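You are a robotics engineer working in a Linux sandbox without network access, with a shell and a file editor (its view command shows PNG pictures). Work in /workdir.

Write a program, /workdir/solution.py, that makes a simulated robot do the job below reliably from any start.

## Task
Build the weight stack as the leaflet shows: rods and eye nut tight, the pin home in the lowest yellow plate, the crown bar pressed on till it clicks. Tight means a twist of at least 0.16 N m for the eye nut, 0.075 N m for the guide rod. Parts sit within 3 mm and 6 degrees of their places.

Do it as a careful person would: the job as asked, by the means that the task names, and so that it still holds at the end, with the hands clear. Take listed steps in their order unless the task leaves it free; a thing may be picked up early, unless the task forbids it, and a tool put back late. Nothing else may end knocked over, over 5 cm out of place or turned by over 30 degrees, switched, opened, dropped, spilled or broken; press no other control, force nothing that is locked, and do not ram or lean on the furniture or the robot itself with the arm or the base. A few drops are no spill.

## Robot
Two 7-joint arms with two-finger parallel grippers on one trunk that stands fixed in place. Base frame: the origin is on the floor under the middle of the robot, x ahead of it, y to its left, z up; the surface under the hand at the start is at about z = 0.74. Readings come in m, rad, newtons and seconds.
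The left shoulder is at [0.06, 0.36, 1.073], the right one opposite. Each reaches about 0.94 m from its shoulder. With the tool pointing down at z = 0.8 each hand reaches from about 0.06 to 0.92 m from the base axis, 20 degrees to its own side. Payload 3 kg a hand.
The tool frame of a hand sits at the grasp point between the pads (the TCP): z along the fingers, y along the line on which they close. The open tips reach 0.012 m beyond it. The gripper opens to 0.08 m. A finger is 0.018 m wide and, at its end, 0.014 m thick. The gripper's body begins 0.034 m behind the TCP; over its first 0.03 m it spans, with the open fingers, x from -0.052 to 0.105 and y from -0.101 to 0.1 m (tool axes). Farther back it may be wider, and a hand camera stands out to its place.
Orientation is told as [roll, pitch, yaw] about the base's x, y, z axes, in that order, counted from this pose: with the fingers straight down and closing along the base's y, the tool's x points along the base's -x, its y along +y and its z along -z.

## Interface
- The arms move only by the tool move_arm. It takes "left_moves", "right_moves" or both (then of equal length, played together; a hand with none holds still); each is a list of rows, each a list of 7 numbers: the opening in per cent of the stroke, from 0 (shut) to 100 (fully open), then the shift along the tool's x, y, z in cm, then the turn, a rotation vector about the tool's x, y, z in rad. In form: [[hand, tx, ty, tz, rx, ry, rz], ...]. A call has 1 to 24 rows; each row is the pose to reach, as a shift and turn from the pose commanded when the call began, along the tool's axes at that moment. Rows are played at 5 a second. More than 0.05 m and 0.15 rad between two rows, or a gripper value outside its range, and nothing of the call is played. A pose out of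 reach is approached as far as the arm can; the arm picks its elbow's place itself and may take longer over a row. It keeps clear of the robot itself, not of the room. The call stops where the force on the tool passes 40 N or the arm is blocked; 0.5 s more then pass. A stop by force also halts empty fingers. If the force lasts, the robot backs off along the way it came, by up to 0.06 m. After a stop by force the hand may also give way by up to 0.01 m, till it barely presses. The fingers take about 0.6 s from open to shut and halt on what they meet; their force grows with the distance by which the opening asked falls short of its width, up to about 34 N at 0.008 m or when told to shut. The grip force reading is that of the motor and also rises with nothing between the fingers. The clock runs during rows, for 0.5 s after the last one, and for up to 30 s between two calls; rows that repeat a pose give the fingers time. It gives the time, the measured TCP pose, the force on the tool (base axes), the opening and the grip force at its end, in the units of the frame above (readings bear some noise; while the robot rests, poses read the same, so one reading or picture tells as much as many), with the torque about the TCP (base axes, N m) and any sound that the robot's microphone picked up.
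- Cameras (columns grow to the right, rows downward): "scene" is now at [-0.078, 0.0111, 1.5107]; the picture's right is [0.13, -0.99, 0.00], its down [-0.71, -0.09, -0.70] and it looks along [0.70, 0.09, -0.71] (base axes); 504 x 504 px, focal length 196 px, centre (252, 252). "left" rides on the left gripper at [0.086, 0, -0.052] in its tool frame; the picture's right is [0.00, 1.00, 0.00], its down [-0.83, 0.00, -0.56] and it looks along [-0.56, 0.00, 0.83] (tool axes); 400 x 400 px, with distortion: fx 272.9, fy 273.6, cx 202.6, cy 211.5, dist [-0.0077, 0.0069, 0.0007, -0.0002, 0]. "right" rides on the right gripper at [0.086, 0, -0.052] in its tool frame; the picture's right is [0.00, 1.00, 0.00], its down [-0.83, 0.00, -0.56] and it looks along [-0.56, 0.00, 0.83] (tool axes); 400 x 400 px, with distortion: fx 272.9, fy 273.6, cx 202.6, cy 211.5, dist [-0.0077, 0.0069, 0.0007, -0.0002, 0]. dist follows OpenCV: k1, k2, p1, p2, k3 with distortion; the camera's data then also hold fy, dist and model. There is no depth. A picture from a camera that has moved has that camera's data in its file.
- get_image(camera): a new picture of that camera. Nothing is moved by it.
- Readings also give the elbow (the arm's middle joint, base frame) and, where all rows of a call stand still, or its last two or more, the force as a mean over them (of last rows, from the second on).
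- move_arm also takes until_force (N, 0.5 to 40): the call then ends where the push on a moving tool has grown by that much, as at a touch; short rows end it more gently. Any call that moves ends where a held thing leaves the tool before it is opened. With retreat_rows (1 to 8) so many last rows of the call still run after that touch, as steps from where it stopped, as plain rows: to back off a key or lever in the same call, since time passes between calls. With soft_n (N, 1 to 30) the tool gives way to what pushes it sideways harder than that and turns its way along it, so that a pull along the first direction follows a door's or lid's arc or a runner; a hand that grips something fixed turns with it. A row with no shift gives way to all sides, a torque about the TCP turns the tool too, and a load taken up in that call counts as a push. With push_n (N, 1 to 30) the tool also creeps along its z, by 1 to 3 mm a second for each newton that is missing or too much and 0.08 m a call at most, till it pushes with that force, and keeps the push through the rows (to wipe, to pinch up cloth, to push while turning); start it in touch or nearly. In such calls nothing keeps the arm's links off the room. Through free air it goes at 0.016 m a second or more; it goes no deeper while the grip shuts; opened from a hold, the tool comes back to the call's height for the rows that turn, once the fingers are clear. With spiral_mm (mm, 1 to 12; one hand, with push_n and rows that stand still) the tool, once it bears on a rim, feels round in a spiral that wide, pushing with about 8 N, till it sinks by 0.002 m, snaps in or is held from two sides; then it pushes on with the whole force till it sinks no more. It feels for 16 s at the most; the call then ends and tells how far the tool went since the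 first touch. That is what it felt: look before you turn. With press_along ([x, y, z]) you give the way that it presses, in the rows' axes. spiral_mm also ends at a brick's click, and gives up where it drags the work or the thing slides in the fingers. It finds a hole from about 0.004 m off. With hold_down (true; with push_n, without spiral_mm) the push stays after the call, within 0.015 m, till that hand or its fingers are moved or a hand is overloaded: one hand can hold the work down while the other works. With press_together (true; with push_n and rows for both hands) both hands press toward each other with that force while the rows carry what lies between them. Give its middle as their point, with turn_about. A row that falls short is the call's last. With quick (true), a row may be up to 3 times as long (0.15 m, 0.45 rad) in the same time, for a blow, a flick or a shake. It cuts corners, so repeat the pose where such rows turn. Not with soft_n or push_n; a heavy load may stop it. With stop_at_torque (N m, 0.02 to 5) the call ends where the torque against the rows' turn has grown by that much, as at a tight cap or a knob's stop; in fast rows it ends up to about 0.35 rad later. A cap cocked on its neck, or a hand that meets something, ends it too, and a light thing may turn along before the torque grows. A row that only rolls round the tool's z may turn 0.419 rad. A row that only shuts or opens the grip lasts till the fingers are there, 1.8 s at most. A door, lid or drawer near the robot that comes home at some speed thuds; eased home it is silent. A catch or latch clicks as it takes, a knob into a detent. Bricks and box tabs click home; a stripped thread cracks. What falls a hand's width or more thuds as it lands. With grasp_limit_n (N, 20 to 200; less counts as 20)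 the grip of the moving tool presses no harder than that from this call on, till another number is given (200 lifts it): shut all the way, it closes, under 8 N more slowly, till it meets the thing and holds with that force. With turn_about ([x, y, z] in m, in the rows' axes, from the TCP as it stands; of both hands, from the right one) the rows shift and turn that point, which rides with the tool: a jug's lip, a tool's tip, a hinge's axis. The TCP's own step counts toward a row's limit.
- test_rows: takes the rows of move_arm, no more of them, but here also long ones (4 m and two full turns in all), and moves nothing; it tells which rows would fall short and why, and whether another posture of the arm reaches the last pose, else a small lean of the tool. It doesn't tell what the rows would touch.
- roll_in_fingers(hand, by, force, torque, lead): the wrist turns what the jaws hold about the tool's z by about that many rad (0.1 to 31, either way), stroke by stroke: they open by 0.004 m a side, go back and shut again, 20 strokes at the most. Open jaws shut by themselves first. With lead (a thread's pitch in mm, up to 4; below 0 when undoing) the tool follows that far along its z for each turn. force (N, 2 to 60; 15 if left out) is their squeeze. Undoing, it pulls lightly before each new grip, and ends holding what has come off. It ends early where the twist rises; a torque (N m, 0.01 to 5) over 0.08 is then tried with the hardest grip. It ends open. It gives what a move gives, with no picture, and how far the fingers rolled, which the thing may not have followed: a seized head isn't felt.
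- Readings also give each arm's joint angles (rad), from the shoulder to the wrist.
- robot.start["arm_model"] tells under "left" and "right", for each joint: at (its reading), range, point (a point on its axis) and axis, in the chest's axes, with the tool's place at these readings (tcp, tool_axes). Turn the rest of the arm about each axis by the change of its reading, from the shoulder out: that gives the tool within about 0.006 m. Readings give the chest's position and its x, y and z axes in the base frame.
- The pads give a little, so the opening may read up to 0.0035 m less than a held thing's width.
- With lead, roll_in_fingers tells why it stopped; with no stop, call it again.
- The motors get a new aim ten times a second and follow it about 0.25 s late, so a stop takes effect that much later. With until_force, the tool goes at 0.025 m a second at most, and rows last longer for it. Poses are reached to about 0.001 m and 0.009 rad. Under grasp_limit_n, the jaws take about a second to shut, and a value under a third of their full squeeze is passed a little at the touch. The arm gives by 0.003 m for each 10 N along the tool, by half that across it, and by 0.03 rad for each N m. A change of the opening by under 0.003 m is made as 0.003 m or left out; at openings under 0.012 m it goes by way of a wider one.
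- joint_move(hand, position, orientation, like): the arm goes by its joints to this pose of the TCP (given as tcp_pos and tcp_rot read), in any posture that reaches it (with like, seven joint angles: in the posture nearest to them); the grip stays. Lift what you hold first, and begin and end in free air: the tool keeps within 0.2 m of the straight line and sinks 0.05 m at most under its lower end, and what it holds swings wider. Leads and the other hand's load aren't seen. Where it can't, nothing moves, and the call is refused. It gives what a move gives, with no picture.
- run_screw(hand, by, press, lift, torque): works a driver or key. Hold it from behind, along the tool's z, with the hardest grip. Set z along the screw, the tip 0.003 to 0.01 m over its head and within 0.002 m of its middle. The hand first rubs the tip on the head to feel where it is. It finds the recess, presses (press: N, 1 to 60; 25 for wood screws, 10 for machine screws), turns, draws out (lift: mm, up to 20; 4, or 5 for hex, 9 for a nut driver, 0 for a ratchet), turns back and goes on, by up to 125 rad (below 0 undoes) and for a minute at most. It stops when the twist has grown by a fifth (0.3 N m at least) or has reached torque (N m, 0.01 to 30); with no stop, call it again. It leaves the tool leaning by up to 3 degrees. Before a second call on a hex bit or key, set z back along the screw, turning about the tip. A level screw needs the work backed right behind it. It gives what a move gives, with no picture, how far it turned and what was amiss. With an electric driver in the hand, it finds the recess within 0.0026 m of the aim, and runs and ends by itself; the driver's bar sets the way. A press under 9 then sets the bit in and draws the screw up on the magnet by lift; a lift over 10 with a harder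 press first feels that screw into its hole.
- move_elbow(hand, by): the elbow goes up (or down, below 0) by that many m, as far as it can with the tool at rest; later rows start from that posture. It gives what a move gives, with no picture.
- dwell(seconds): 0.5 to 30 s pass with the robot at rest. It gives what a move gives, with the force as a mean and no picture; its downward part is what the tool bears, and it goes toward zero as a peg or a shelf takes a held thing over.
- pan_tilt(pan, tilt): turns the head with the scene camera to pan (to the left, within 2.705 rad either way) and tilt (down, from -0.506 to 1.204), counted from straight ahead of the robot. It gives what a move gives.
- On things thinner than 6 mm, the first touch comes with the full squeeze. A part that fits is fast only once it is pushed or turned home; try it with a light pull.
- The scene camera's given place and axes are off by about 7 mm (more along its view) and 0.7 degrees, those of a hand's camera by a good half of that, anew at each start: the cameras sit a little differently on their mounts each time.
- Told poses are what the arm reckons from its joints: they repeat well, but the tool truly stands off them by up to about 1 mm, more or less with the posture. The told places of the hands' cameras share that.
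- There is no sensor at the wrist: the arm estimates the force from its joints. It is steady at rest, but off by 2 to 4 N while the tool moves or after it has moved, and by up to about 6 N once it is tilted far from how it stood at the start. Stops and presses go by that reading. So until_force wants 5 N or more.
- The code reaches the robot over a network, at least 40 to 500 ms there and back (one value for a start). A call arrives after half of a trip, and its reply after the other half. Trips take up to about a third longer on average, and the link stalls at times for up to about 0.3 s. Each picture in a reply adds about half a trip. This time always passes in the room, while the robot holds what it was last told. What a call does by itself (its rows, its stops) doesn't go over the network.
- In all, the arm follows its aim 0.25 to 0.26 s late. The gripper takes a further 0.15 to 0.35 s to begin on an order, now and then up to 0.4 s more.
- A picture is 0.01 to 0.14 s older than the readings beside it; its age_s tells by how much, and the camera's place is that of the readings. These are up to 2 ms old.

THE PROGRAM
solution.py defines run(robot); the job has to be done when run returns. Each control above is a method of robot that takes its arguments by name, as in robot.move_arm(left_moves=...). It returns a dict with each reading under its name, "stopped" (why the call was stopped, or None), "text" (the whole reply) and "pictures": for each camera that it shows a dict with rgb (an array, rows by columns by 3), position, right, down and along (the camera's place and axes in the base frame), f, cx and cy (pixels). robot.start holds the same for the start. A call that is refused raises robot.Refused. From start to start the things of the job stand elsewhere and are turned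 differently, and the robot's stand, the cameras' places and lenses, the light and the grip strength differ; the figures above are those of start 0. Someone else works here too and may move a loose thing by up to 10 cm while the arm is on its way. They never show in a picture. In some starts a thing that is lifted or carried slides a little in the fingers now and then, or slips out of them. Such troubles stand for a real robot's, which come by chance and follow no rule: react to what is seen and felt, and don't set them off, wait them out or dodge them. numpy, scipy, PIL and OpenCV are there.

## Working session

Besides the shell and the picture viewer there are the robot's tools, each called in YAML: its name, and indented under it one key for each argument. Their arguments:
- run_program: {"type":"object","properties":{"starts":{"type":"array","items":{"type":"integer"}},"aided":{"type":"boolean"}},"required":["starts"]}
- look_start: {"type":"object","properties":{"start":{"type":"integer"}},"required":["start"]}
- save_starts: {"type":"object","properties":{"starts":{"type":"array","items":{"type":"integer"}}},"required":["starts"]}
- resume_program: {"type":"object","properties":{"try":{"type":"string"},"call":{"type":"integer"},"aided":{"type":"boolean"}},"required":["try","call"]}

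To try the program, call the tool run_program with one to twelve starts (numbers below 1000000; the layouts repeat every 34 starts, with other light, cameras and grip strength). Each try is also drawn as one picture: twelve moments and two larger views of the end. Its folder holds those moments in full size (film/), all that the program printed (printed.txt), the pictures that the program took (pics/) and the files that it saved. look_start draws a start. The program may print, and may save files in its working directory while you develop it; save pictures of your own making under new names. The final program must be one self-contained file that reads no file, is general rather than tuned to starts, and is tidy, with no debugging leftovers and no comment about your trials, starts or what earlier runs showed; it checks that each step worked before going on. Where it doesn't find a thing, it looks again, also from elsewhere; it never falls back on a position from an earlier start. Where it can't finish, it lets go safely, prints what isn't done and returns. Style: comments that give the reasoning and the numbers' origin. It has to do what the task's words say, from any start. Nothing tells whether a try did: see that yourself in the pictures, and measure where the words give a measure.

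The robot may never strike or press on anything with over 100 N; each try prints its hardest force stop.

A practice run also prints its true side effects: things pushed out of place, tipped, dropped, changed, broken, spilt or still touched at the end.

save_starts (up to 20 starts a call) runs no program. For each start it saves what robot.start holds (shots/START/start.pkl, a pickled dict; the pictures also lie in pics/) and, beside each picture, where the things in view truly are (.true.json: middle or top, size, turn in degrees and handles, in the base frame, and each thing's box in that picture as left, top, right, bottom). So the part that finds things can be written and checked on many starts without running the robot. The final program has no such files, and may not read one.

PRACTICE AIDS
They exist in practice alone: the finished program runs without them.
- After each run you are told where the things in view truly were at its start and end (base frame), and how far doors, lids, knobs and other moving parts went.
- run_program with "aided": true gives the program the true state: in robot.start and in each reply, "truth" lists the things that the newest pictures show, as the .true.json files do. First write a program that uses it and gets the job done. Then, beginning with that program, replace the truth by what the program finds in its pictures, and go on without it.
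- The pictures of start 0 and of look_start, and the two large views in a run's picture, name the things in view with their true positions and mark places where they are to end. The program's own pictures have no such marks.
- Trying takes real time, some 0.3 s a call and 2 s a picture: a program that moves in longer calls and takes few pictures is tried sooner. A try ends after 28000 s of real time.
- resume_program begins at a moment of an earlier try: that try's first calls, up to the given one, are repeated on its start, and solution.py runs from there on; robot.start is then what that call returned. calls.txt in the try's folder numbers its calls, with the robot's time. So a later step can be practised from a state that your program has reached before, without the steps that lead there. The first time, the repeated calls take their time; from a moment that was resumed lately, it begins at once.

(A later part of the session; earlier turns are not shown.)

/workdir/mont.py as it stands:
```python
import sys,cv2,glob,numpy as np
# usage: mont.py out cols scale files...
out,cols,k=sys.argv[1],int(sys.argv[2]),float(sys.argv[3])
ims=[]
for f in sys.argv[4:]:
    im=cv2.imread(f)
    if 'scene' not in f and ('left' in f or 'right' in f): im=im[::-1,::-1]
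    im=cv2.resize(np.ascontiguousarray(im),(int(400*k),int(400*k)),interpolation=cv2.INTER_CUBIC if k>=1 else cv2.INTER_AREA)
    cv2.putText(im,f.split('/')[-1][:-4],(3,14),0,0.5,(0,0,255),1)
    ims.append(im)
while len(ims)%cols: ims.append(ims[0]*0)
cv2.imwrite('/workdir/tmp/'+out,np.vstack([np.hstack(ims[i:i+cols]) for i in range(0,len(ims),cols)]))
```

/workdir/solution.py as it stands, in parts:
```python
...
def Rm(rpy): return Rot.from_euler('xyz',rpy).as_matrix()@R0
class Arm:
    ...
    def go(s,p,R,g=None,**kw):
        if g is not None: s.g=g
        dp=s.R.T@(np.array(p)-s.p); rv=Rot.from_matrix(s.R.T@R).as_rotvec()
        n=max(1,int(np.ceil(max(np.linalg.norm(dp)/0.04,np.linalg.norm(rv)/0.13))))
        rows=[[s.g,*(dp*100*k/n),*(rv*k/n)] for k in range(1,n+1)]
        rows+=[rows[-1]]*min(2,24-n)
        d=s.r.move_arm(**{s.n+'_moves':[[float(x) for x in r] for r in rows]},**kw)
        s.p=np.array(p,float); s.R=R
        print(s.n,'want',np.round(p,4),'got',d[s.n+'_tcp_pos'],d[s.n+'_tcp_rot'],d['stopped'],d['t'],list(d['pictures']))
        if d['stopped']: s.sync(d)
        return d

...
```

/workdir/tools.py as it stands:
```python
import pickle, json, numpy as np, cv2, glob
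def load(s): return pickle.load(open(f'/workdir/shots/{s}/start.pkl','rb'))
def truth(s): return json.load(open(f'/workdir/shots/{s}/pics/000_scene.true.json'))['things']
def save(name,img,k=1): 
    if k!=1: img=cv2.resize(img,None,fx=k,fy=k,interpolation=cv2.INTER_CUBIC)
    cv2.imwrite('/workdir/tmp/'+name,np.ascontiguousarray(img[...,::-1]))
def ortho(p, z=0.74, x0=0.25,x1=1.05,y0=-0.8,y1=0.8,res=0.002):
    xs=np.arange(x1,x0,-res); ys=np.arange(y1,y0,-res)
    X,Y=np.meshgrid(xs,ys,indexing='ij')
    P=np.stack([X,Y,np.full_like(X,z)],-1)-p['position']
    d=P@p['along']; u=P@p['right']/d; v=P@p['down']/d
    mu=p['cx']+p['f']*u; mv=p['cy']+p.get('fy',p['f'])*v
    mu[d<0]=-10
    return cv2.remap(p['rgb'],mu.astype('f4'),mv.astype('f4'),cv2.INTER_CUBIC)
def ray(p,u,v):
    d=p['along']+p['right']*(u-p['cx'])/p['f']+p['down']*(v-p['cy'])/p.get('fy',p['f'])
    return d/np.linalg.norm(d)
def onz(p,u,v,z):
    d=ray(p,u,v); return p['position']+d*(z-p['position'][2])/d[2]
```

View /workdir/tmp/a.png

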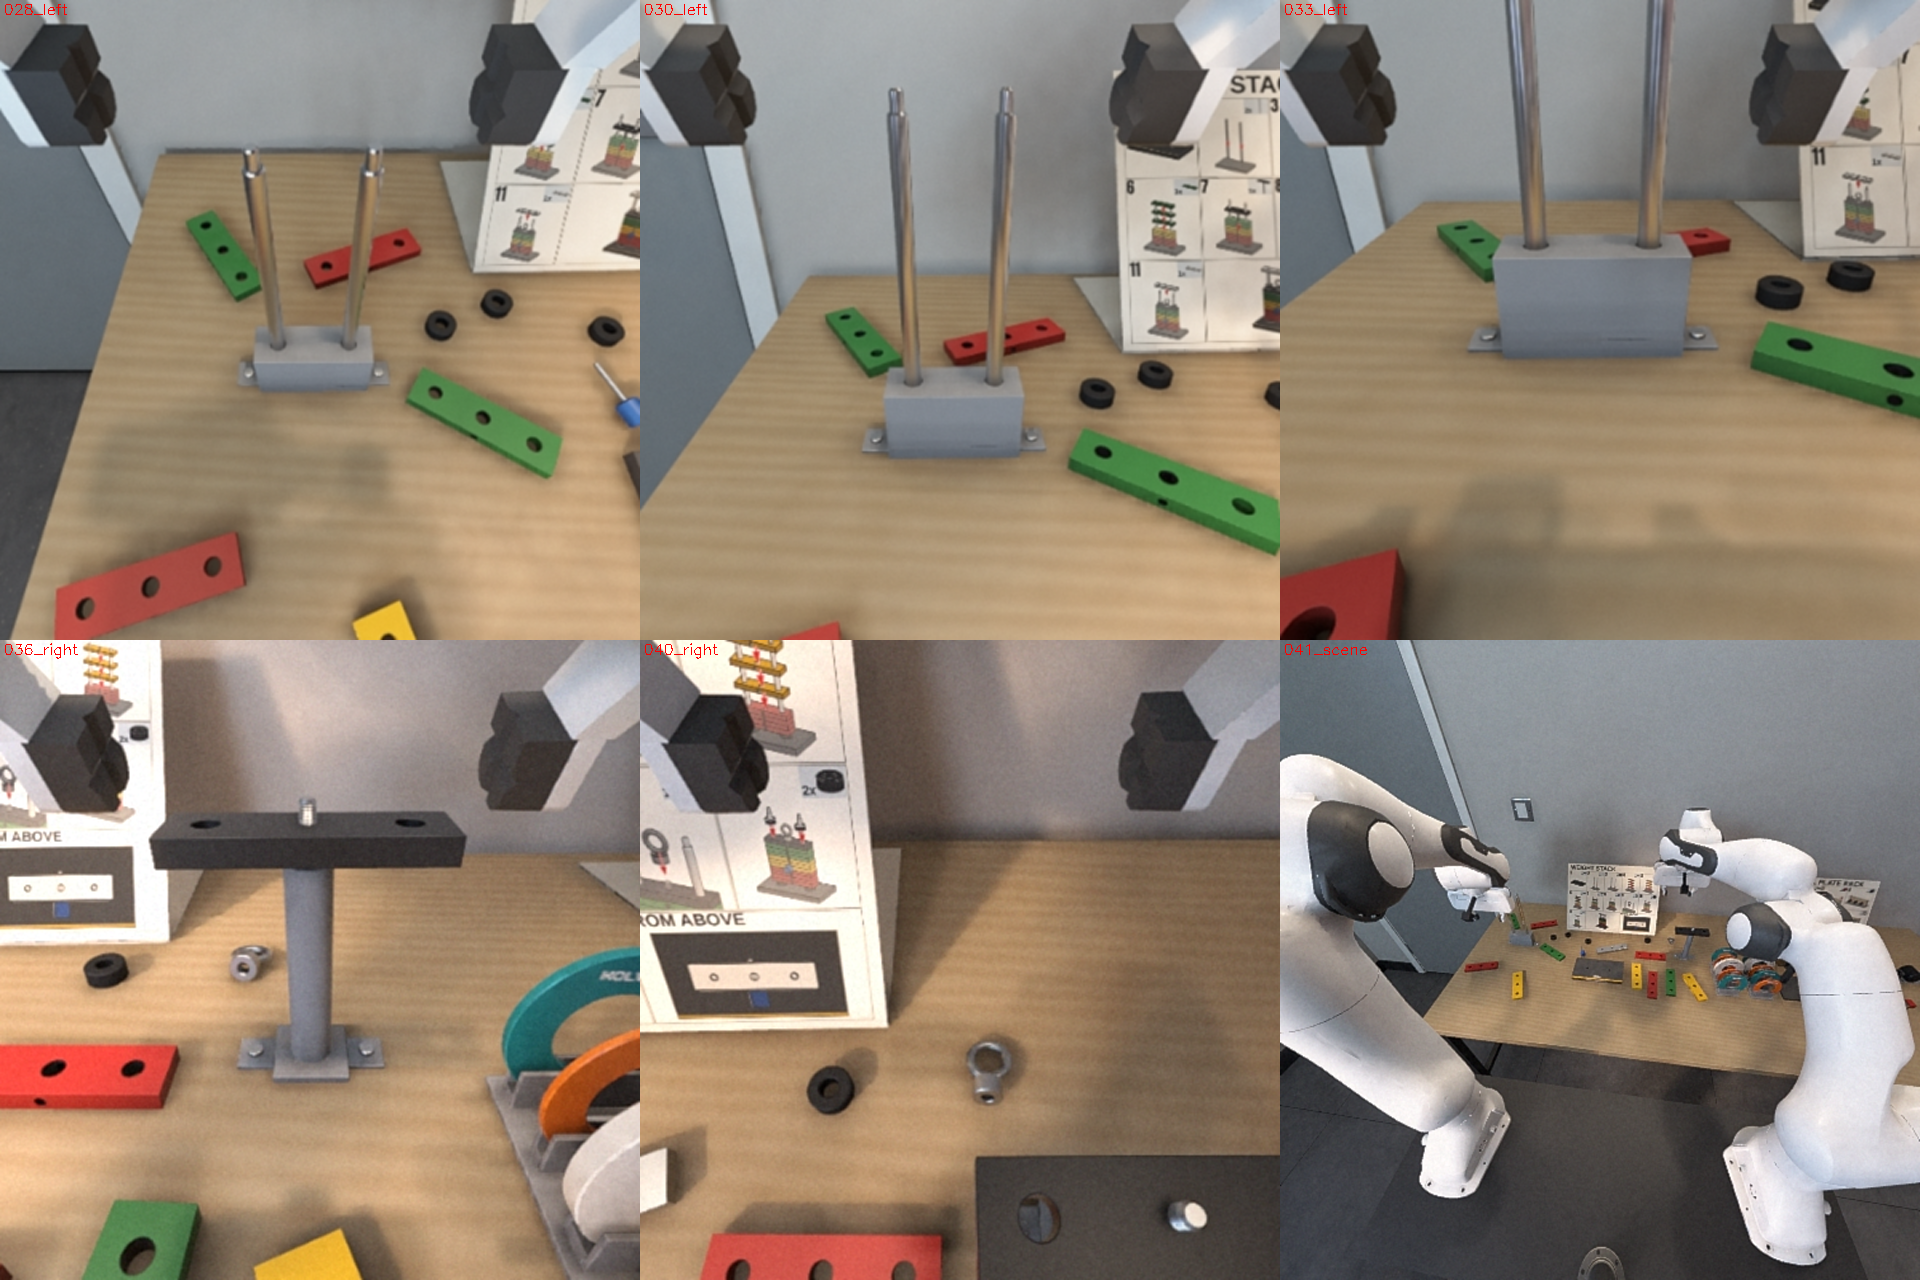

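View /workdir/runs/005_start0/film.png

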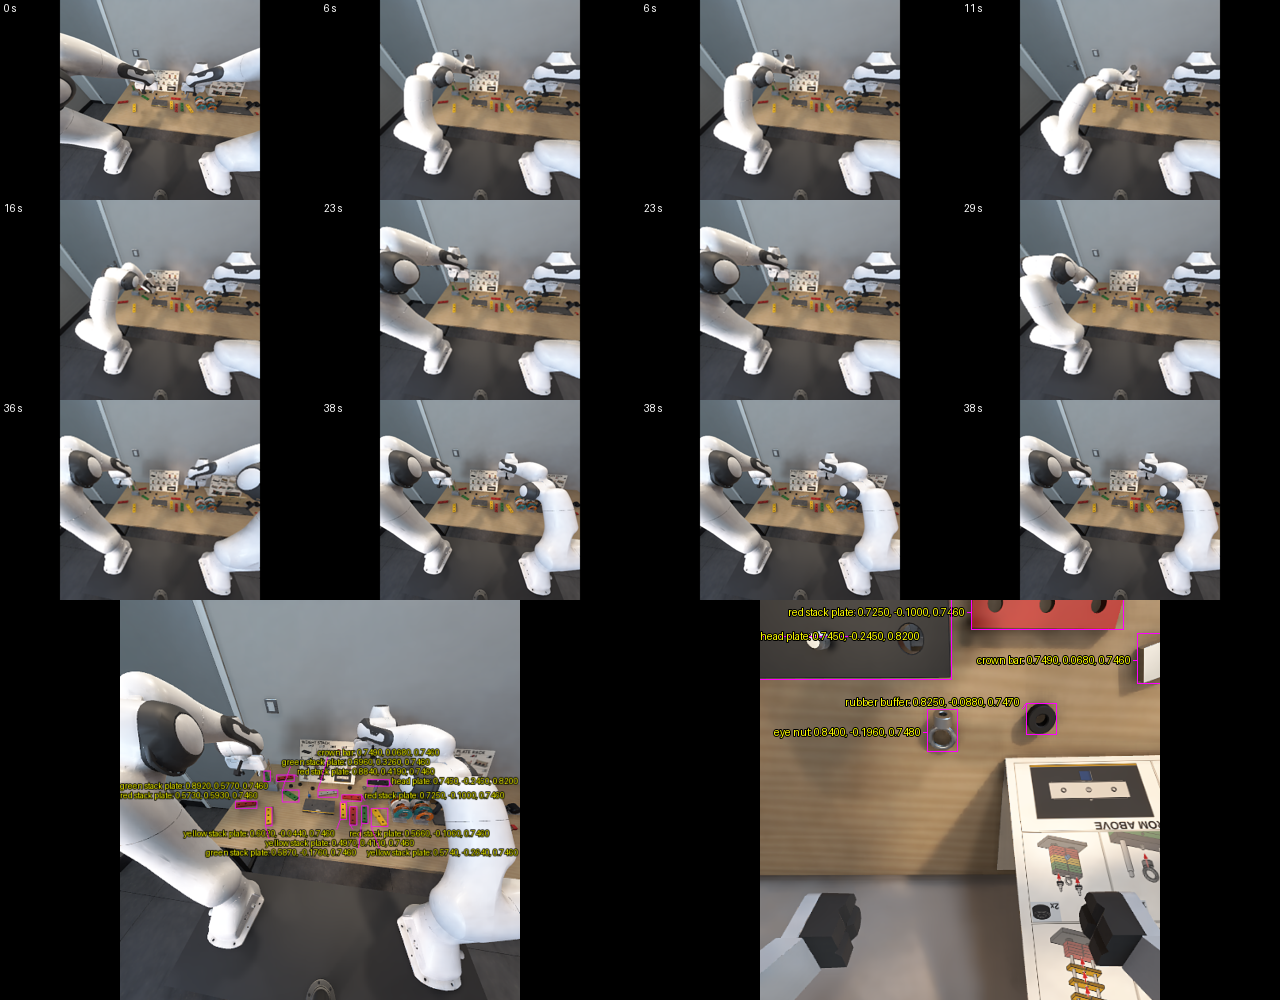

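```bash
cd /workdir; python3 - <<'E'
s=open('solution.py').read()
s=s[:s.index('def run')].replace("        print(s.n,'want'","        if d['stopped']: print(s.n,'want'")+'''
import os
def run(robot):
    print(os.getcwd())
    L=Arm(robot,'left'); Rr=Arm(robot,'right')
    seen={}; log=[]
    def shot(A,st):
        d=robot.get_image(camera=A.n)
        for t in d.get('truth',{}).get('things',[]) if isinstance(d.get('truth'),dict) else d.get('truth',[]):
            seen[(t['name'],tuple(t.get('centre',[])))]=t
        log.append(dict(arm=A.n,st={k:v for k,v in st.items() if k!='pictures'},pic=d['pictures'][A.n]))
        return d
    def look(A,target,dist,yaw,pitch=0,roll=0,g=None):
        R=Rm([roll,pitch,yaw]); along=R@np.array([-0.56,0,0.83]); c=np.array(target)-along*dist
        p=c-R@np.array([0.086,0,-0.052])
        go(A,p,R,g)
    def go(A,p,R,g=None):
        p=np.array(p)
        ang=Rot.from_matrix(A.R.T@R).magnitude()
        if ang>2.5 or np.linalg.norm(p-A.p)>0.8:
            A.go((A.p+p)/2,A.R@Rot.from_rotvec(Rot.from_matrix(A.R.T@R).as_rotvec()/2).as_matrix())
        st=A.go(p,R,g); return shot(A,st)
    Rr.go([0.45,-0.35,1.1],Rm([0,0,0]))
    B=(0.61,0.11,0.758)
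    for dist,yaw,pitch in [(0.3,0,0),(0.2,0,0),(0.2,0,0.4),(0.2,0.8,0.2),(0.2,1.5,0.2),(0.25,0,0.2),(0.2,-0.8,0.2),(0.2,-1.5,0.2),(0.16,-1.5,0.0),(0.16,0,0.0),(0.2,0,-0.4)]:
        look(L,B,dist,yaw,pitch)
    look(L,(0.749,0.068,0.752),0.17,0,0)
    look(L,(0.749,0.068,0.752),0.17,0,0.3)
    look(L,(0.72,0.197,0.75),0.15,0,0.3)
    look(L,(0.72,0.197,0.75),0.15,-1.2,0.0)
    look(L,(0.786,0.181,0.75),0.15,0,0.0)
    look(L,(0.696,0.326,0.75),0.16,-0.55,0.0)
    look(L,(0.696,0.326,0.75),0.2,-0.55,-0.3)
    L.go((0.55,0.35,1.05),Rm([0,0,0]))
    for p,rpy in [((0.68,0.485,1.0),(0,-0.6,0)),((0.68,0.485,0.93),(0,-0.6,0)),((0.6,0.485,1.05),(0,0,0)),((0.745,0.485,1.05),(0,0,0)),((0.745,0.485,1.05),(0,0,-1.2)),((0.745,0.485,1.05),(0,0,1.2))]:
        go(L,p,Rm(rpy))
    for g in (50,20,0): go(L,(0.55,0.35,1.05),Rm([0,0,0]),g)
    L.go((0.4,0.4,1.1),Rm([0,0,0]),100)
    for dist,yaw,pitch in [(0.3,0,0),(0.2,0,0),(0.2,0,0.4),(0.2,0.8,0.2),(0.2,1.5,0.2),(0.25,0,0.2),(0.2,-0.8,0.2),(0.2,-1.5,0.2),(0.16,-1.5,0.0),(0.16,0,0.0),(0.2,0,-0.4)]:
        look(Rr,B,dist,yaw,pitch)
    Rr.go((0.6,-0.1,1.0),Rm([0,0,0]))
    H=(0.745,-0.245,0.885)
    for dist,yaw,pitch in [(0.17,0,-0.3),(0.17,0,0.3),(0.17,1.5,0)]:
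        look(Rr,H,dist,yaw,pitch)
    Rr.go((0.8,-0.2,1.0),Rm([0,0,0]))
    go(Rr,(0.86,-0.2,0.93),Rm([0,0.2,0]))
    go(Rr,(0.86,-0.22,0.93),Rm([0,0.2,1.2]))
    # the hands as seen by each other
    Rr.go((0.6,-0.2,1.05),Rm([0,0,0]))
    L.go((0.5,0.2,1.0),Rm([0,0,0]))
    go(Rr,(0.5,-0.08,1.05),Rm([0,-0.8,1.57]))
    L.go((0.5,0.2,1.0),Rm([0,0,1.57])); shot(Rr,{})
    L.go((0.5,0.2,1.0),Rm([0,0,0]),0); shot(Rr,{})
    for t in seen.values():
        if 'stack plate' in t['name'] or 'buffer' in t['name']: continue
        print({k:v for k,v in t.items() if k!='box'})
    pickle.dump(log,open('log.pkl','wb'))
'''
open('solution.py','w').write(s)
E
```

```text
(no output)
```

run_program:
  starts: [0]
  aided: true

```text
start 0: the program ran to its end; ended at 133 s after 99 calls; force stops 0; side effects: none; picture: runs/006_start0/film.png
truly, at the start (base frame, m): red stack plate middle [0.884, 0.419, 0.746], turned 112.0 degrees; red stack plate middle [0.566, -0.106, 0.746], turned -3.0 degrees; red stack plate middle [0.573, 0.593, 0.746], turned 106.0 degrees; red stack plate middle [0.725, -0.1, 0.746], turned -91.0 degrees; yellow stack plate middle [0.602, -0.044, 0.746], turned 2.0 degrees; yellow stack plate middle [0.497, 0.41, 0.746], turned -160.0 degrees; yellow stack plate middle [0.574, -0.264, 0.746], turned -159.0 degrees; green stack plate middle [0.892, 0.577, 0.746], turned 33.0 degrees; green stack plate middle [0.587, -0.176, 0.746], turned -3.0 degrees; green stack plate middle [0.696, 0.326, 0.746], turned 58.0 degrees; head plate middle [0.745, -0.245, 0.82], turned -90.0 degrees; selector pin middle [0.72, 0.197, 0.751], turned -70.0 degrees; rubber buffer middle [0.82, 0.283, 0.747], turned 45.0 degrees; rubber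 buffer middle [0.786, 0.181, 0.747], turned -82.0 degrees; rubber buffer middle [0.794, 0.346, 0.747], turned -66.0 degrees; rubber buffer middle [0.825, -0.088, 0.747], turned -178.0 degrees
truly, at the end (base frame, m): red stack plate middle [0.884, 0.419, 0.746], turned 112.0 degrees; red stack plate middle [0.566, -0.106, 0.746], turned -3.0 degrees; red stack plate middle [0.573, 0.593, 0.746], turned 106.0 degrees; red stack plate middle [0.725, -0.1, 0.746], turned -91.0 degrees; yellow stack plate middle [0.602, -0.044, 0.746], turned 2.0 degrees; yellow stack plate middle [0.497, 0.41, 0.746], turned -160.0 degrees; yellow stack plate middle [0.574, -0.264, 0.746], turned -159.0 degrees; green stack plate middle [0.892, 0.577, 0.746], turned 33.0 degrees; green stack plate middle [0.587, -0.176, 0.746], turned -3.0 degrees; green stack plate middle [0.696, 0.326, 0.746], turned 58.0 degrees; selector pin middle [0.72, 0.197, 0.751], turned -70.0 degrees; rubber buffer middle [0.82, 0.283, 0.747], turned 45.0 degrees; rubber buffer middle [0.786, 0.181, 0.747], turned -82.0 degrees; rubber buffer middle [0.794, 0.346, 0.747], turned -66.0 degrees; crown bar middle [0.749, 0.068, 0.746], turned -70.0 degrees; guide rod middle [0.745, 0.505, 0.873], turned -90.0 degrees
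/workdir/runs/006_start0
{'name': 'head plate', 'centre': [0.745, -0.245, 0.82], 'size': [0.13, 0.036, 0.15], 'yaw': -90.0, 'tilt': 0, 'foot_top_z': [0.745, 0.895]}
{'name': 'selector pin', 'centre': [0.72, 0.197, 0.751], 'size': [0.021, 0.021, 0.062], 'yaw': -70.0, 'tilt': 91, 'foot_top_z': [0.738, 0.763]}
{'name': 'eye nut', 'centre': [0.84, -0.196, 0.748], 'size': [0.036, 0.021, 0.046], 'yaw': 84.0, 'tilt': 104, 'foot_top_z': [0.732, 0.763]}
{'name': 'crown bar', 'centre': [0.749, 0.068, 0.746], 'size': [0.14, 0.032, 0.012], 'yaw': -70.0, 'tilt': 0, 'foot_top_z': [0.74, 0.752]}
{'name': 'guide rod', 'centre': [0.745, 0.505, 0.873], 'size': [0.012, 0.012, 0.243], 'yaw': -90.0, 'tilt': 0, 'foot_top_z': [0.752, 0.995]}
{'name': 'grip trainer base', 'centre': [0.61, 0.11, 0.749], 'size': [0.2, 0.11, 0.018], 'yaw': -90.0, 'tilt': 0, 'foot_top_z': [0.74, 0.758]}
```

```bash
cd /workdir; P=runs/006_start0/pics; ls $P/*.png | wc -l; F=($(ls $P/*.png | tail -n +4)); python3 mont.py a.png 4 1.2 ${F[2]} ${F[8]} ${F[12]} ${F[13]} ${F[14]} ${F[15]} ${F[17]} ${F[18]} ${F[21]} ${F[22]} ${F[25]} ${F[26]}; python3 mont.py b.png 4 1.2 ${F[@]:38:8}
```

```text
49
```

View /workdir/tmp/a.png

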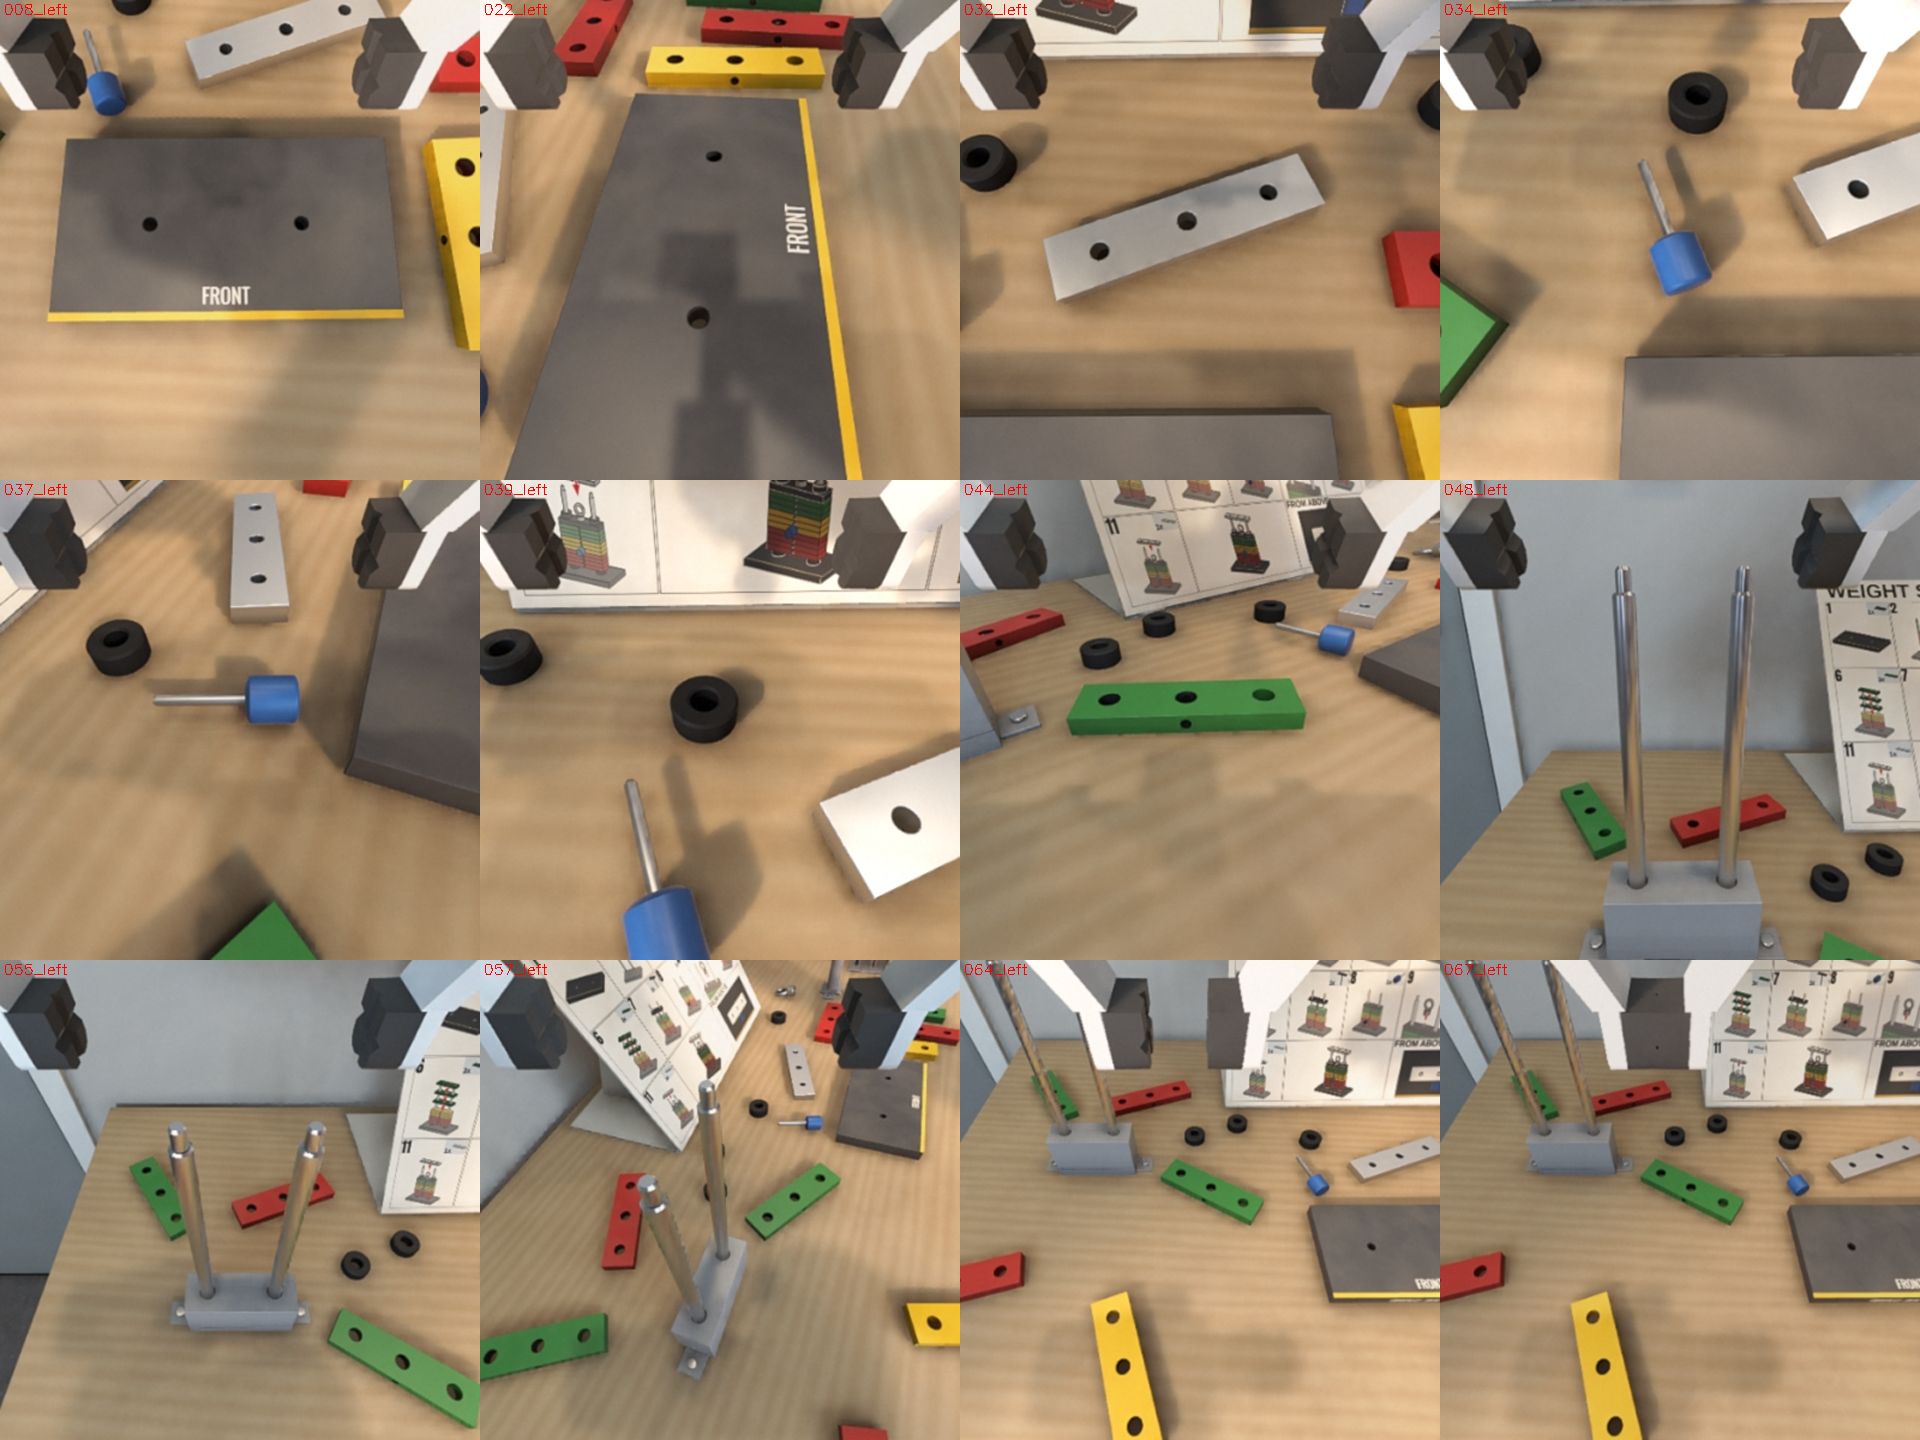

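View /workdir/tmp/b.png

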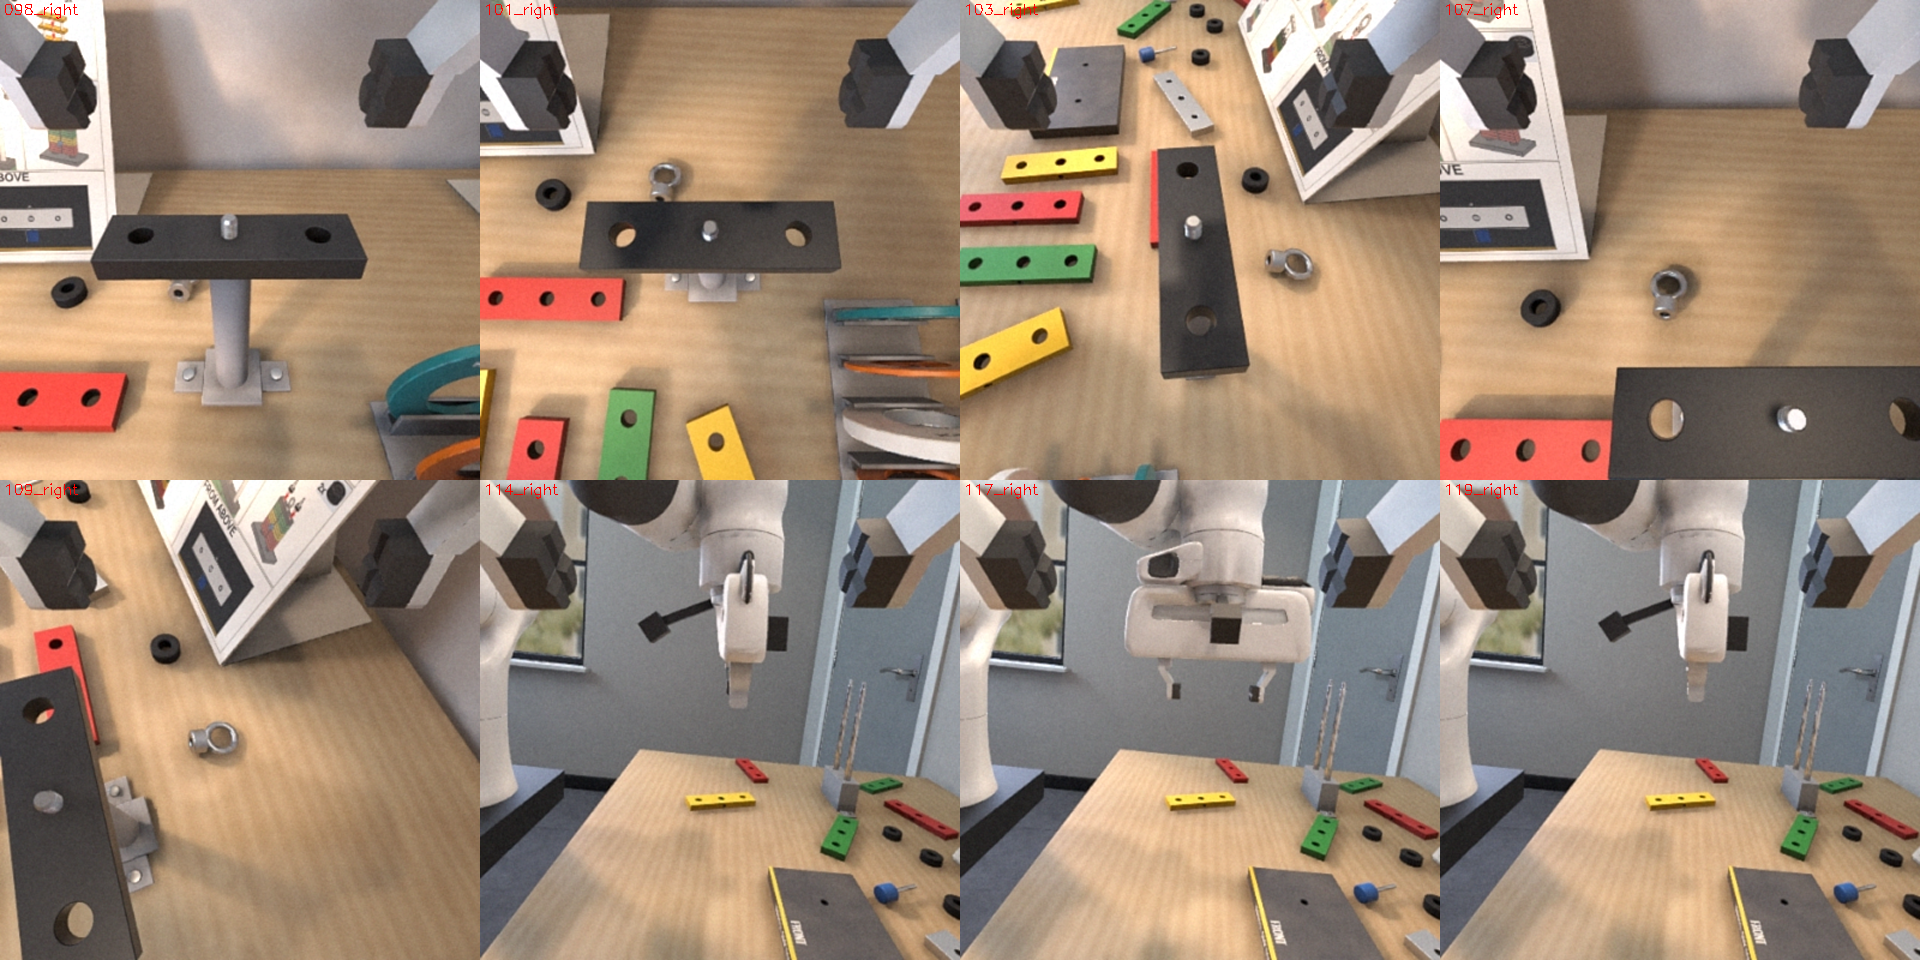

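```bash
cd /workdir
cat > geo0.py <<'E'
import pickle, numpy as np
from scipy.spatial.transform import Rotation as Rot
np.set_printoptions(precision=5,suppress=True,linewidth=150)
log=pickle.load(open('runs/006_start0/log.pkl','rb'))
R0=np.diag([-1.,1,-1])
for arm in ('left','right'):
    P=[];Q=[]
    for e in log:
        if e['arm']!=arm or not e['st']: continue
        st,p=e['st'],e['pic']
        R=Rot.from_euler('xyz',st[arm+'_tcp_rot']).as_matrix()@R0
        P.append(R.T@(p['position']-st[arm+'_tcp_pos']))
        Rc=np.array([p['right'],p['down'],p['along']]).T
        Q.append(Rot.from_matrix(R.T@Rc).as_quat(canonical=True))
    P=np.array(P);Q=Rot.from_quat(Q)
    print(P.mean(0),P.std(0)); m=Q.mean(); print(m.as_matrix(), (m.inv()*Q).as_rotvec().std(0))
print(log[3]['st']['text']); print({k:v for k,v in log[3]['st'].items() if k not in('text','truth')})
from tools import *
for s in range(34):
    out=[]
    for t in truth(s):
        c=np.array(t['centre'][:2]); r=min(np.linalg.norm(c-[.06,.36]),np.linalg.norm(c-[.06,-.36]))
        if r>0.79:
            sh=[.06,.36] if c[1]>0 else [.06,-.36]
            rel=(t['yaw']-np.degrees(np.arctan2(*(c-sh)[::-1]))+90)%180-90
            out.append(f"{t['name'][:6]}({c[0]:.2f},{c[1]:.2f}) r{r:.2f}"+(f" a{rel:.0f}" if 'plate' in t['name'] else ''))
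    print(s,'; '.join(out))
E
python3 geo0.py
```

```text
[ 0.08599 -0.00043 -0.05236] [0.0004  0.00038 0.00022]
[[-0.00044 -0.82694 -0.56229]
 [ 1.      -0.00031 -0.00034]
 [ 0.0001  -0.5623   0.82694]] [0.00074 0.0006  0.00064]
[ 0.08662  0.00026 -0.05178] [0.00037 0.00028 0.00017]
[[-0.00057 -0.82675 -0.56257]
 [ 1.      -0.00056 -0.00019]
 [-0.00015 -0.56257  0.82675]] [0.00064 0.00066 0.00071]
t: 9.9
left_tcp_pos: [0.6082, 0.1075, 0.8753]
left_tcp_rot: [-0.002, 0.197, 0.799]
left_force: [-1.5, 0.3, 0.3]
left_mean force: [-1.43, 0.47, 0.26]
left_wrist_torque: [-0.06, -0.33, 0.08]
left_gripper_width: 0.08
left_grasp_force: 0.1
left_joint angles: [0.298, 0.463, 0.101, 1.957, 0.194, 0.806, 1.051]
left_elbow: [0.263, 0.289, 1.319]
right_tcp_pos: [0.4493, -0.3501, 1.0995]
right_tcp_rot: [0.0, 0.0, 0.002]
right_force: [0.6, 2.3, 0.6]
right_mean force: [0.59, 2.27, 0.6]
right_wrist_torque: [0.04, -0.04, -0.06]
right_gripper_width: 0.08
right_grasp_force: 0.1
right_joint angles: [0.11, -0.511, -0.075, 2.505, -0.04, 1.15, 0.059]
right_elbow: [-0.0221, -0.375, 1.3892]
left joints allow a turn about the tool's z of: [5.411, -1.222]
chest position: [0.0, 0.0001, 1.0732]
chest axes: [[1.0, 0.0, 0.0], [0.0, 1.0, 0.0], [0.0, 0.0, 1.0]]
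head pan, tilt: [0.129, 0.792]
{'stopped': None, 't': 9.9, 'left_tcp_pos': [0.6082, 0.1075, 0.8753], 'left_tcp_rot': [-0.002, 0.197, 0.799], 'left_force': [-1.5, 0.3, 0.3], 'left_mean force': [-1.43, 0.47, 0.26], 'left_wrist_torque': [-0.06, -0.33, 0.08], 'left_gripper_width': 0.08, 'left_grasp_force': 0.1, 'left_joint angles': [0.298, 0.463, 0.101, 1.957, 0.194, 0.806, 1.051], 'left_elbow': [0.263, 0.289, 1.319], 'right_tcp_pos': [0.4493, -0.3501, 1.0995], 'right_tcp_rot': [0.0, 0.0, 0.002], 'right_force': [0.6, 2.3, 0.6], 'right_mean force': [0.59, 2.27, 0.6], 'right_wrist_torque': [0.04, -0.04, -0.06], 'right_gripper_width': 0.08, 'right_grasp_force': 0.1, 'right_joint angles': [0.11, -0.511, -0.075, 2.505, -0.04, 1.15, 0.059], 'right_elbow': [-0.0221, -0.375, 1.3892], "left joints allow a turn about the tool's z of": [5.411, -1.222], 'chest position': [0.0, 0.0001, 1.0732], 'chest axes': [[1.0, 0.0, 0.0], [0.0, 1.0, 0.0], [0.0, 0.0, 1.0]], 'head pan, tilt': [0.129, 0.792]}
0 red st(0.88,0.42) r0.83 a-72; green (0.89,0.58) r0.86 a18; rubber(0.82,-0.09) r0.81
1 
2 rubber(0.89,-0.34) r0.83
3 rubber(0.88,-0.30) r0.82
4 green (0.86,0.42) r0.81 a-52
5 
6 rubber(0.82,-0.02) r0.83; rubber(0.83,-0.14) r0.80
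7 rubber(0.85,0.27) r0.79
8 red st(0.81,-0.02) r0.83 a65; rubber(0.85,-0.14) r0.82
9 
10 
11 red st(0.92,0.41) r0.86 a-43; rubber(0.91,-0.32) r0.85
12 red st(0.90,-0.20) r0.86 a86; green (0.88,0.43) r0.83 a28
13 yellow(0.92,0.42) r0.87 a-90; yellow(0.88,-0.23) r0.83 a86; rubber(0.84,-0.05) r0.84
14 red st(0.89,-0.32) r0.83 a50; green (0.90,0.40) r0.84 a42
15 rubber(0.92,0.27) r0.86; rubber(0.90,-0.25) r0.85
16 
17 
18 red st(0.86,-0.20) r0.81 a60
19 rubber(0.87,0.45) r0.81
20 rubber(0.88,0.37) r0.82; rubber(0.87,-0.35) r0.81
21 red st(0.89,-0.35) r0.83 a56; yellow(0.89,0.36) r0.83 a79
22 red st(0.94,0.42) r0.88 a41; green (0.86,0.52) r0.81 a-11; rubber(0.81,-0.04) r0.82
23 red st(0.86,0.35) r0.80 a42
24 red st(0.86,-0.26) r0.81 a74; green (0.91,0.45) r0.85 a-81; rubber(0.79,0.01) r0.81; rubber(0.83,-0.15) r0.80
25 rubber(0.84,-0.19) r0.80; rubber(0.92,-0.20) r0.87
26 green (0.86,0.45) r0.80 a37
27 select(0.81,0.09) r0.79; rubber(0.86,0.32) r0.80
28 red st(0.89,0.36) r0.83 a55; yellow(0.87,-0.26) r0.82 a-88
29 rubber(0.88,0.23) r0.82
30 yellow(0.94,-0.30) r0.88 a-50; green (0.91,0.32) r0.85 a-28; rubber(0.91,0.43) r0.85; rubber(0.84,0.17) r0.81
31 green (0.92,-0.36) r0.86 a-81; green (0.85,0.22) r0.80 a-77; rubber(0.86,0.34) r0.80; rubber(0.88,-0.20) r0.83
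32 green (0.86,0.60) r0.84 a-85; rubber(0.88,-0.10) r0.86
33 red st(0.86,-0.37) r0.80 a71; green (0.88,0.29) r0.82 a-89
```

```bash
cd /workdir; mkdir -p src; cat > src/a_geometry.py <<'E'
import itertools

import cv2
import numpy as np
from scipy.spatial.transform import Rotation

# ----------------------------------------------------------------------------------------------
# Poses are 4 x 4 matrices. Lengths are metres, angles radians.
# ----------------------------------------------------------------------------------------------
MM = 0.001
EX, EY, EZ = np.eye(3)
DOWN = np.diag([-1.0, 1.0, -1.0])  # the tool's axes at roll = pitch = yaw = 0


def pose(p=(0, 0, 0), R=None):
    T = np.eye(4)
    T[:3, 3] = p
    if R is not None:
        T[:3, :3] = R
    return T


def rot(vector):
    return cv2.Rodrigues(np.array(vector, float))[0]


def rotvec(R):
    return Rotation.from_matrix(R[:3, :3]).as_rotvec()


def shift(x=0.0, y=0.0, z=0.0):
    return pose((x, y, z))


def turn(x=0.0, y=0.0, z=0.0):
    return pose(R=rot((x, y, z)))


def inv(T):
    return pose(-T[:3, :3].T @ T[:3, 3], T[:3, :3].T)


def apply(T, points):
    return np.asarray(points, float) @ T[:3, :3].T + T[:3, 3]


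def unit(v):
    v = np.asarray(v, float)
    return v / np.maximum(np.linalg.norm(v, axis=-1, keepdims=True), 1e-12)


def norm(v):
    return float(np.linalg.norm(v))


def wrap(angle, period=2 * np.pi):
    return (angle + period / 2) % period - period / 2


def flat(x, y, z, yaw=0.0):
    return pose((x, y, z), rot(yaw * EZ))


def yaw_of(T):
    return float(np.arctan2(T[1, 0], T[0, 0]))


def frame(p, z, x_hint):
    """The pose at p with the given z axis and its x axis as near to x_hint as may be."""
    z = unit(z)
    y = unit(np.cross(z, x_hint))
    return pose(p, np.column_stack([np.cross(y, z), y, z]))


def tool_pose(p, yaw=0.0, pitch=0.0, roll=0.0):
    return pose(p, rot(yaw * EZ) @ rot(pitch * EY) @ rot(roll * EX) @ DOWN)


def nudge(T, d):
    """T moved by d[:3] and turned by d[3:], both in its own axes."""
    return T @ pose(d[:3], rot(d[3:]))
E
cat > src/c_vision.py <<'E'
# ----------------------------------------------------------------------------------------------
# Pictures, and fitting the drawn edges of a part to them
# ----------------------------------------------------------------------------------------------
class View:
    """One picture with the camera's pose; `fix` corrects the told pose for the mount's error."""

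    def __init__(self, picture, fix=None, mount=None, opening=None):
        self.rgb = np.ascontiguousarray(picture["rgb"])
        self.img = cv2.GaussianBlur(self.rgb.astype(np.float32), (0, 0), 0.6)
        axes = np.column_stack([picture["right"], picture["down"], picture["along"]])
        self.told = pose(picture["position"], Rotation.from_matrix(axes).as_matrix())
        self.cam = self.told if fix is None else self.told @ fix
        self.tool = None if mount is None else self.told @ inv(mount)
        self.opening = opening
        self.f = np.array([picture["f"], picture.get("fy", picture["f"])], float)
        self.c = np.array([picture["cx"], picture["cy"]], float) + PIXEL_ORIGIN
        self.dist = np.array(picture.get("dist", np.zeros(5)), float)
        self.size = np.array(self.rgb.shape[1::-1])

    @property
    def eye(self):
        return self.cam[:3, 3]

    def project(self, points, cam=None):
        cam = self.cam if cam is None else cam
        q = (np.asarray(points, float) - cam[:3, 3]) @ cam[:3, :3]
        depth = np.maximum(q[..., 2], 1e-3)
        x, y = np.clip(q[..., 0] / depth, -3, 3), np.clip(q[..., 1] / depth, -3, 3)
        k1, k2, p1, p2, k3 = self.dist
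        r2 = np.minimum(x * x + y * y, 2.0)
        radial = 1 + r2 * (k1 + r2 * (k2 + r2 * k3))
        u = x * radial + 2 * p1 * x * y + p2 * (r2 + 2 * x * x)
        v = y * radial + p1 * (r2 + 2 * y * y) + 2 * p2 * x * y
        return np.stack([u, v], -1) * self.f + self.c

    def inside(self, uv, margin=2):
        return ((uv >= margin) & (uv <= self.size - 1 - margin)).all(-1)

    def sample(self, uv, img=None):
        """Bilinear samples at any array of pixel places."""
        img = self.img if img is None else img
        points = uv.reshape(-1, 2).astype(np.float32)
        rows = np.pad(points, ((0, -len(points) % 256), (0, 0))).reshape(-1, 256, 2)
        out = cv2.remap(img, rows, None, cv2.INTER_LINEAR, borderMode=cv2.BORDER_REPLICATE)
        return out.reshape(-1, *img.shape[2:])[:len(points)].reshape(uv.shape[:-1] + img.shape[2:])
PIXEL_ORIGIN=0.0
E
cat > geo1.py <<'E'
import pickle,sys
exec(open('src/a_geometry.py').read()); exec(open('src/c_vision.py').read())
from scipy.optimize import least_squares
from tools import *
np.set_printoptions(precision=4,suppress=True,linewidth=150)
M=[]
for s in range(34):
    d=load(s)
    for a in('left','right'):
        T=pose(d[a+'_tcp_pos'],Rotation.from_euler('xyz',d[a+'_tcp_rot']).as_matrix()@DOWN)
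        m=inv(T)@View(d['pictures'][a]).told
        M.append([*m[:3,3],*rotvec(m)])
M=np.array(M); print(M[::2].mean(0),M[::2].std(0));print(M[1::2].mean(0),M[1::2].std(0)); print(M[:6])
print({(load(s)['pictures']['left']['cx'],load(s)['pictures']['right']['cy'],tuple(load(s)['pictures']['right']['dist'])) for s in range(34)})
ims=[load(s)['pictures'][a]['rgb'][::-1,::-1] for s in range(2,12) for a in('left','right')]
save('a.png',np.vstack([np.hstack(ims[i*5:i*5+5]) for i in range(4)]))
E
python3 geo1.py
```

```text
[ 0.0864  0.0001 -0.0524 -0.4677 -0.4676  1.5196] [0.0006 0.0006 0.0002 0.001  0.0012 0.0013]
[ 0.0864 -0.0001 -0.0518 -0.4676 -0.4676  1.5196] [0.0004 0.0004 0.0002 0.0011 0.0011 0.0012]
[[ 0.0859 -0.0006 -0.0524 -0.4691 -0.4678  1.5206]
 [ 0.0868  0.0005 -0.0519 -0.4676 -0.4676  1.5207]
 [ 0.0875 -0.0002 -0.0527 -0.466  -0.4675  1.5213]
 [ 0.0858  0.0002 -0.0517 -0.4667 -0.4672  1.5203]
 [ 0.0857  0.001  -0.0526 -0.4674 -0.4693  1.5203]
 [ 0.0867 -0.0009 -0.0518 -0.4668 -0.4678  1.5186]]
{(202.6, 211.5, (np.float64(-0.0077), np.float64(0.0069), np.float64(0.0007), np.float64(-0.0002), np.float64(0.0)))}
```

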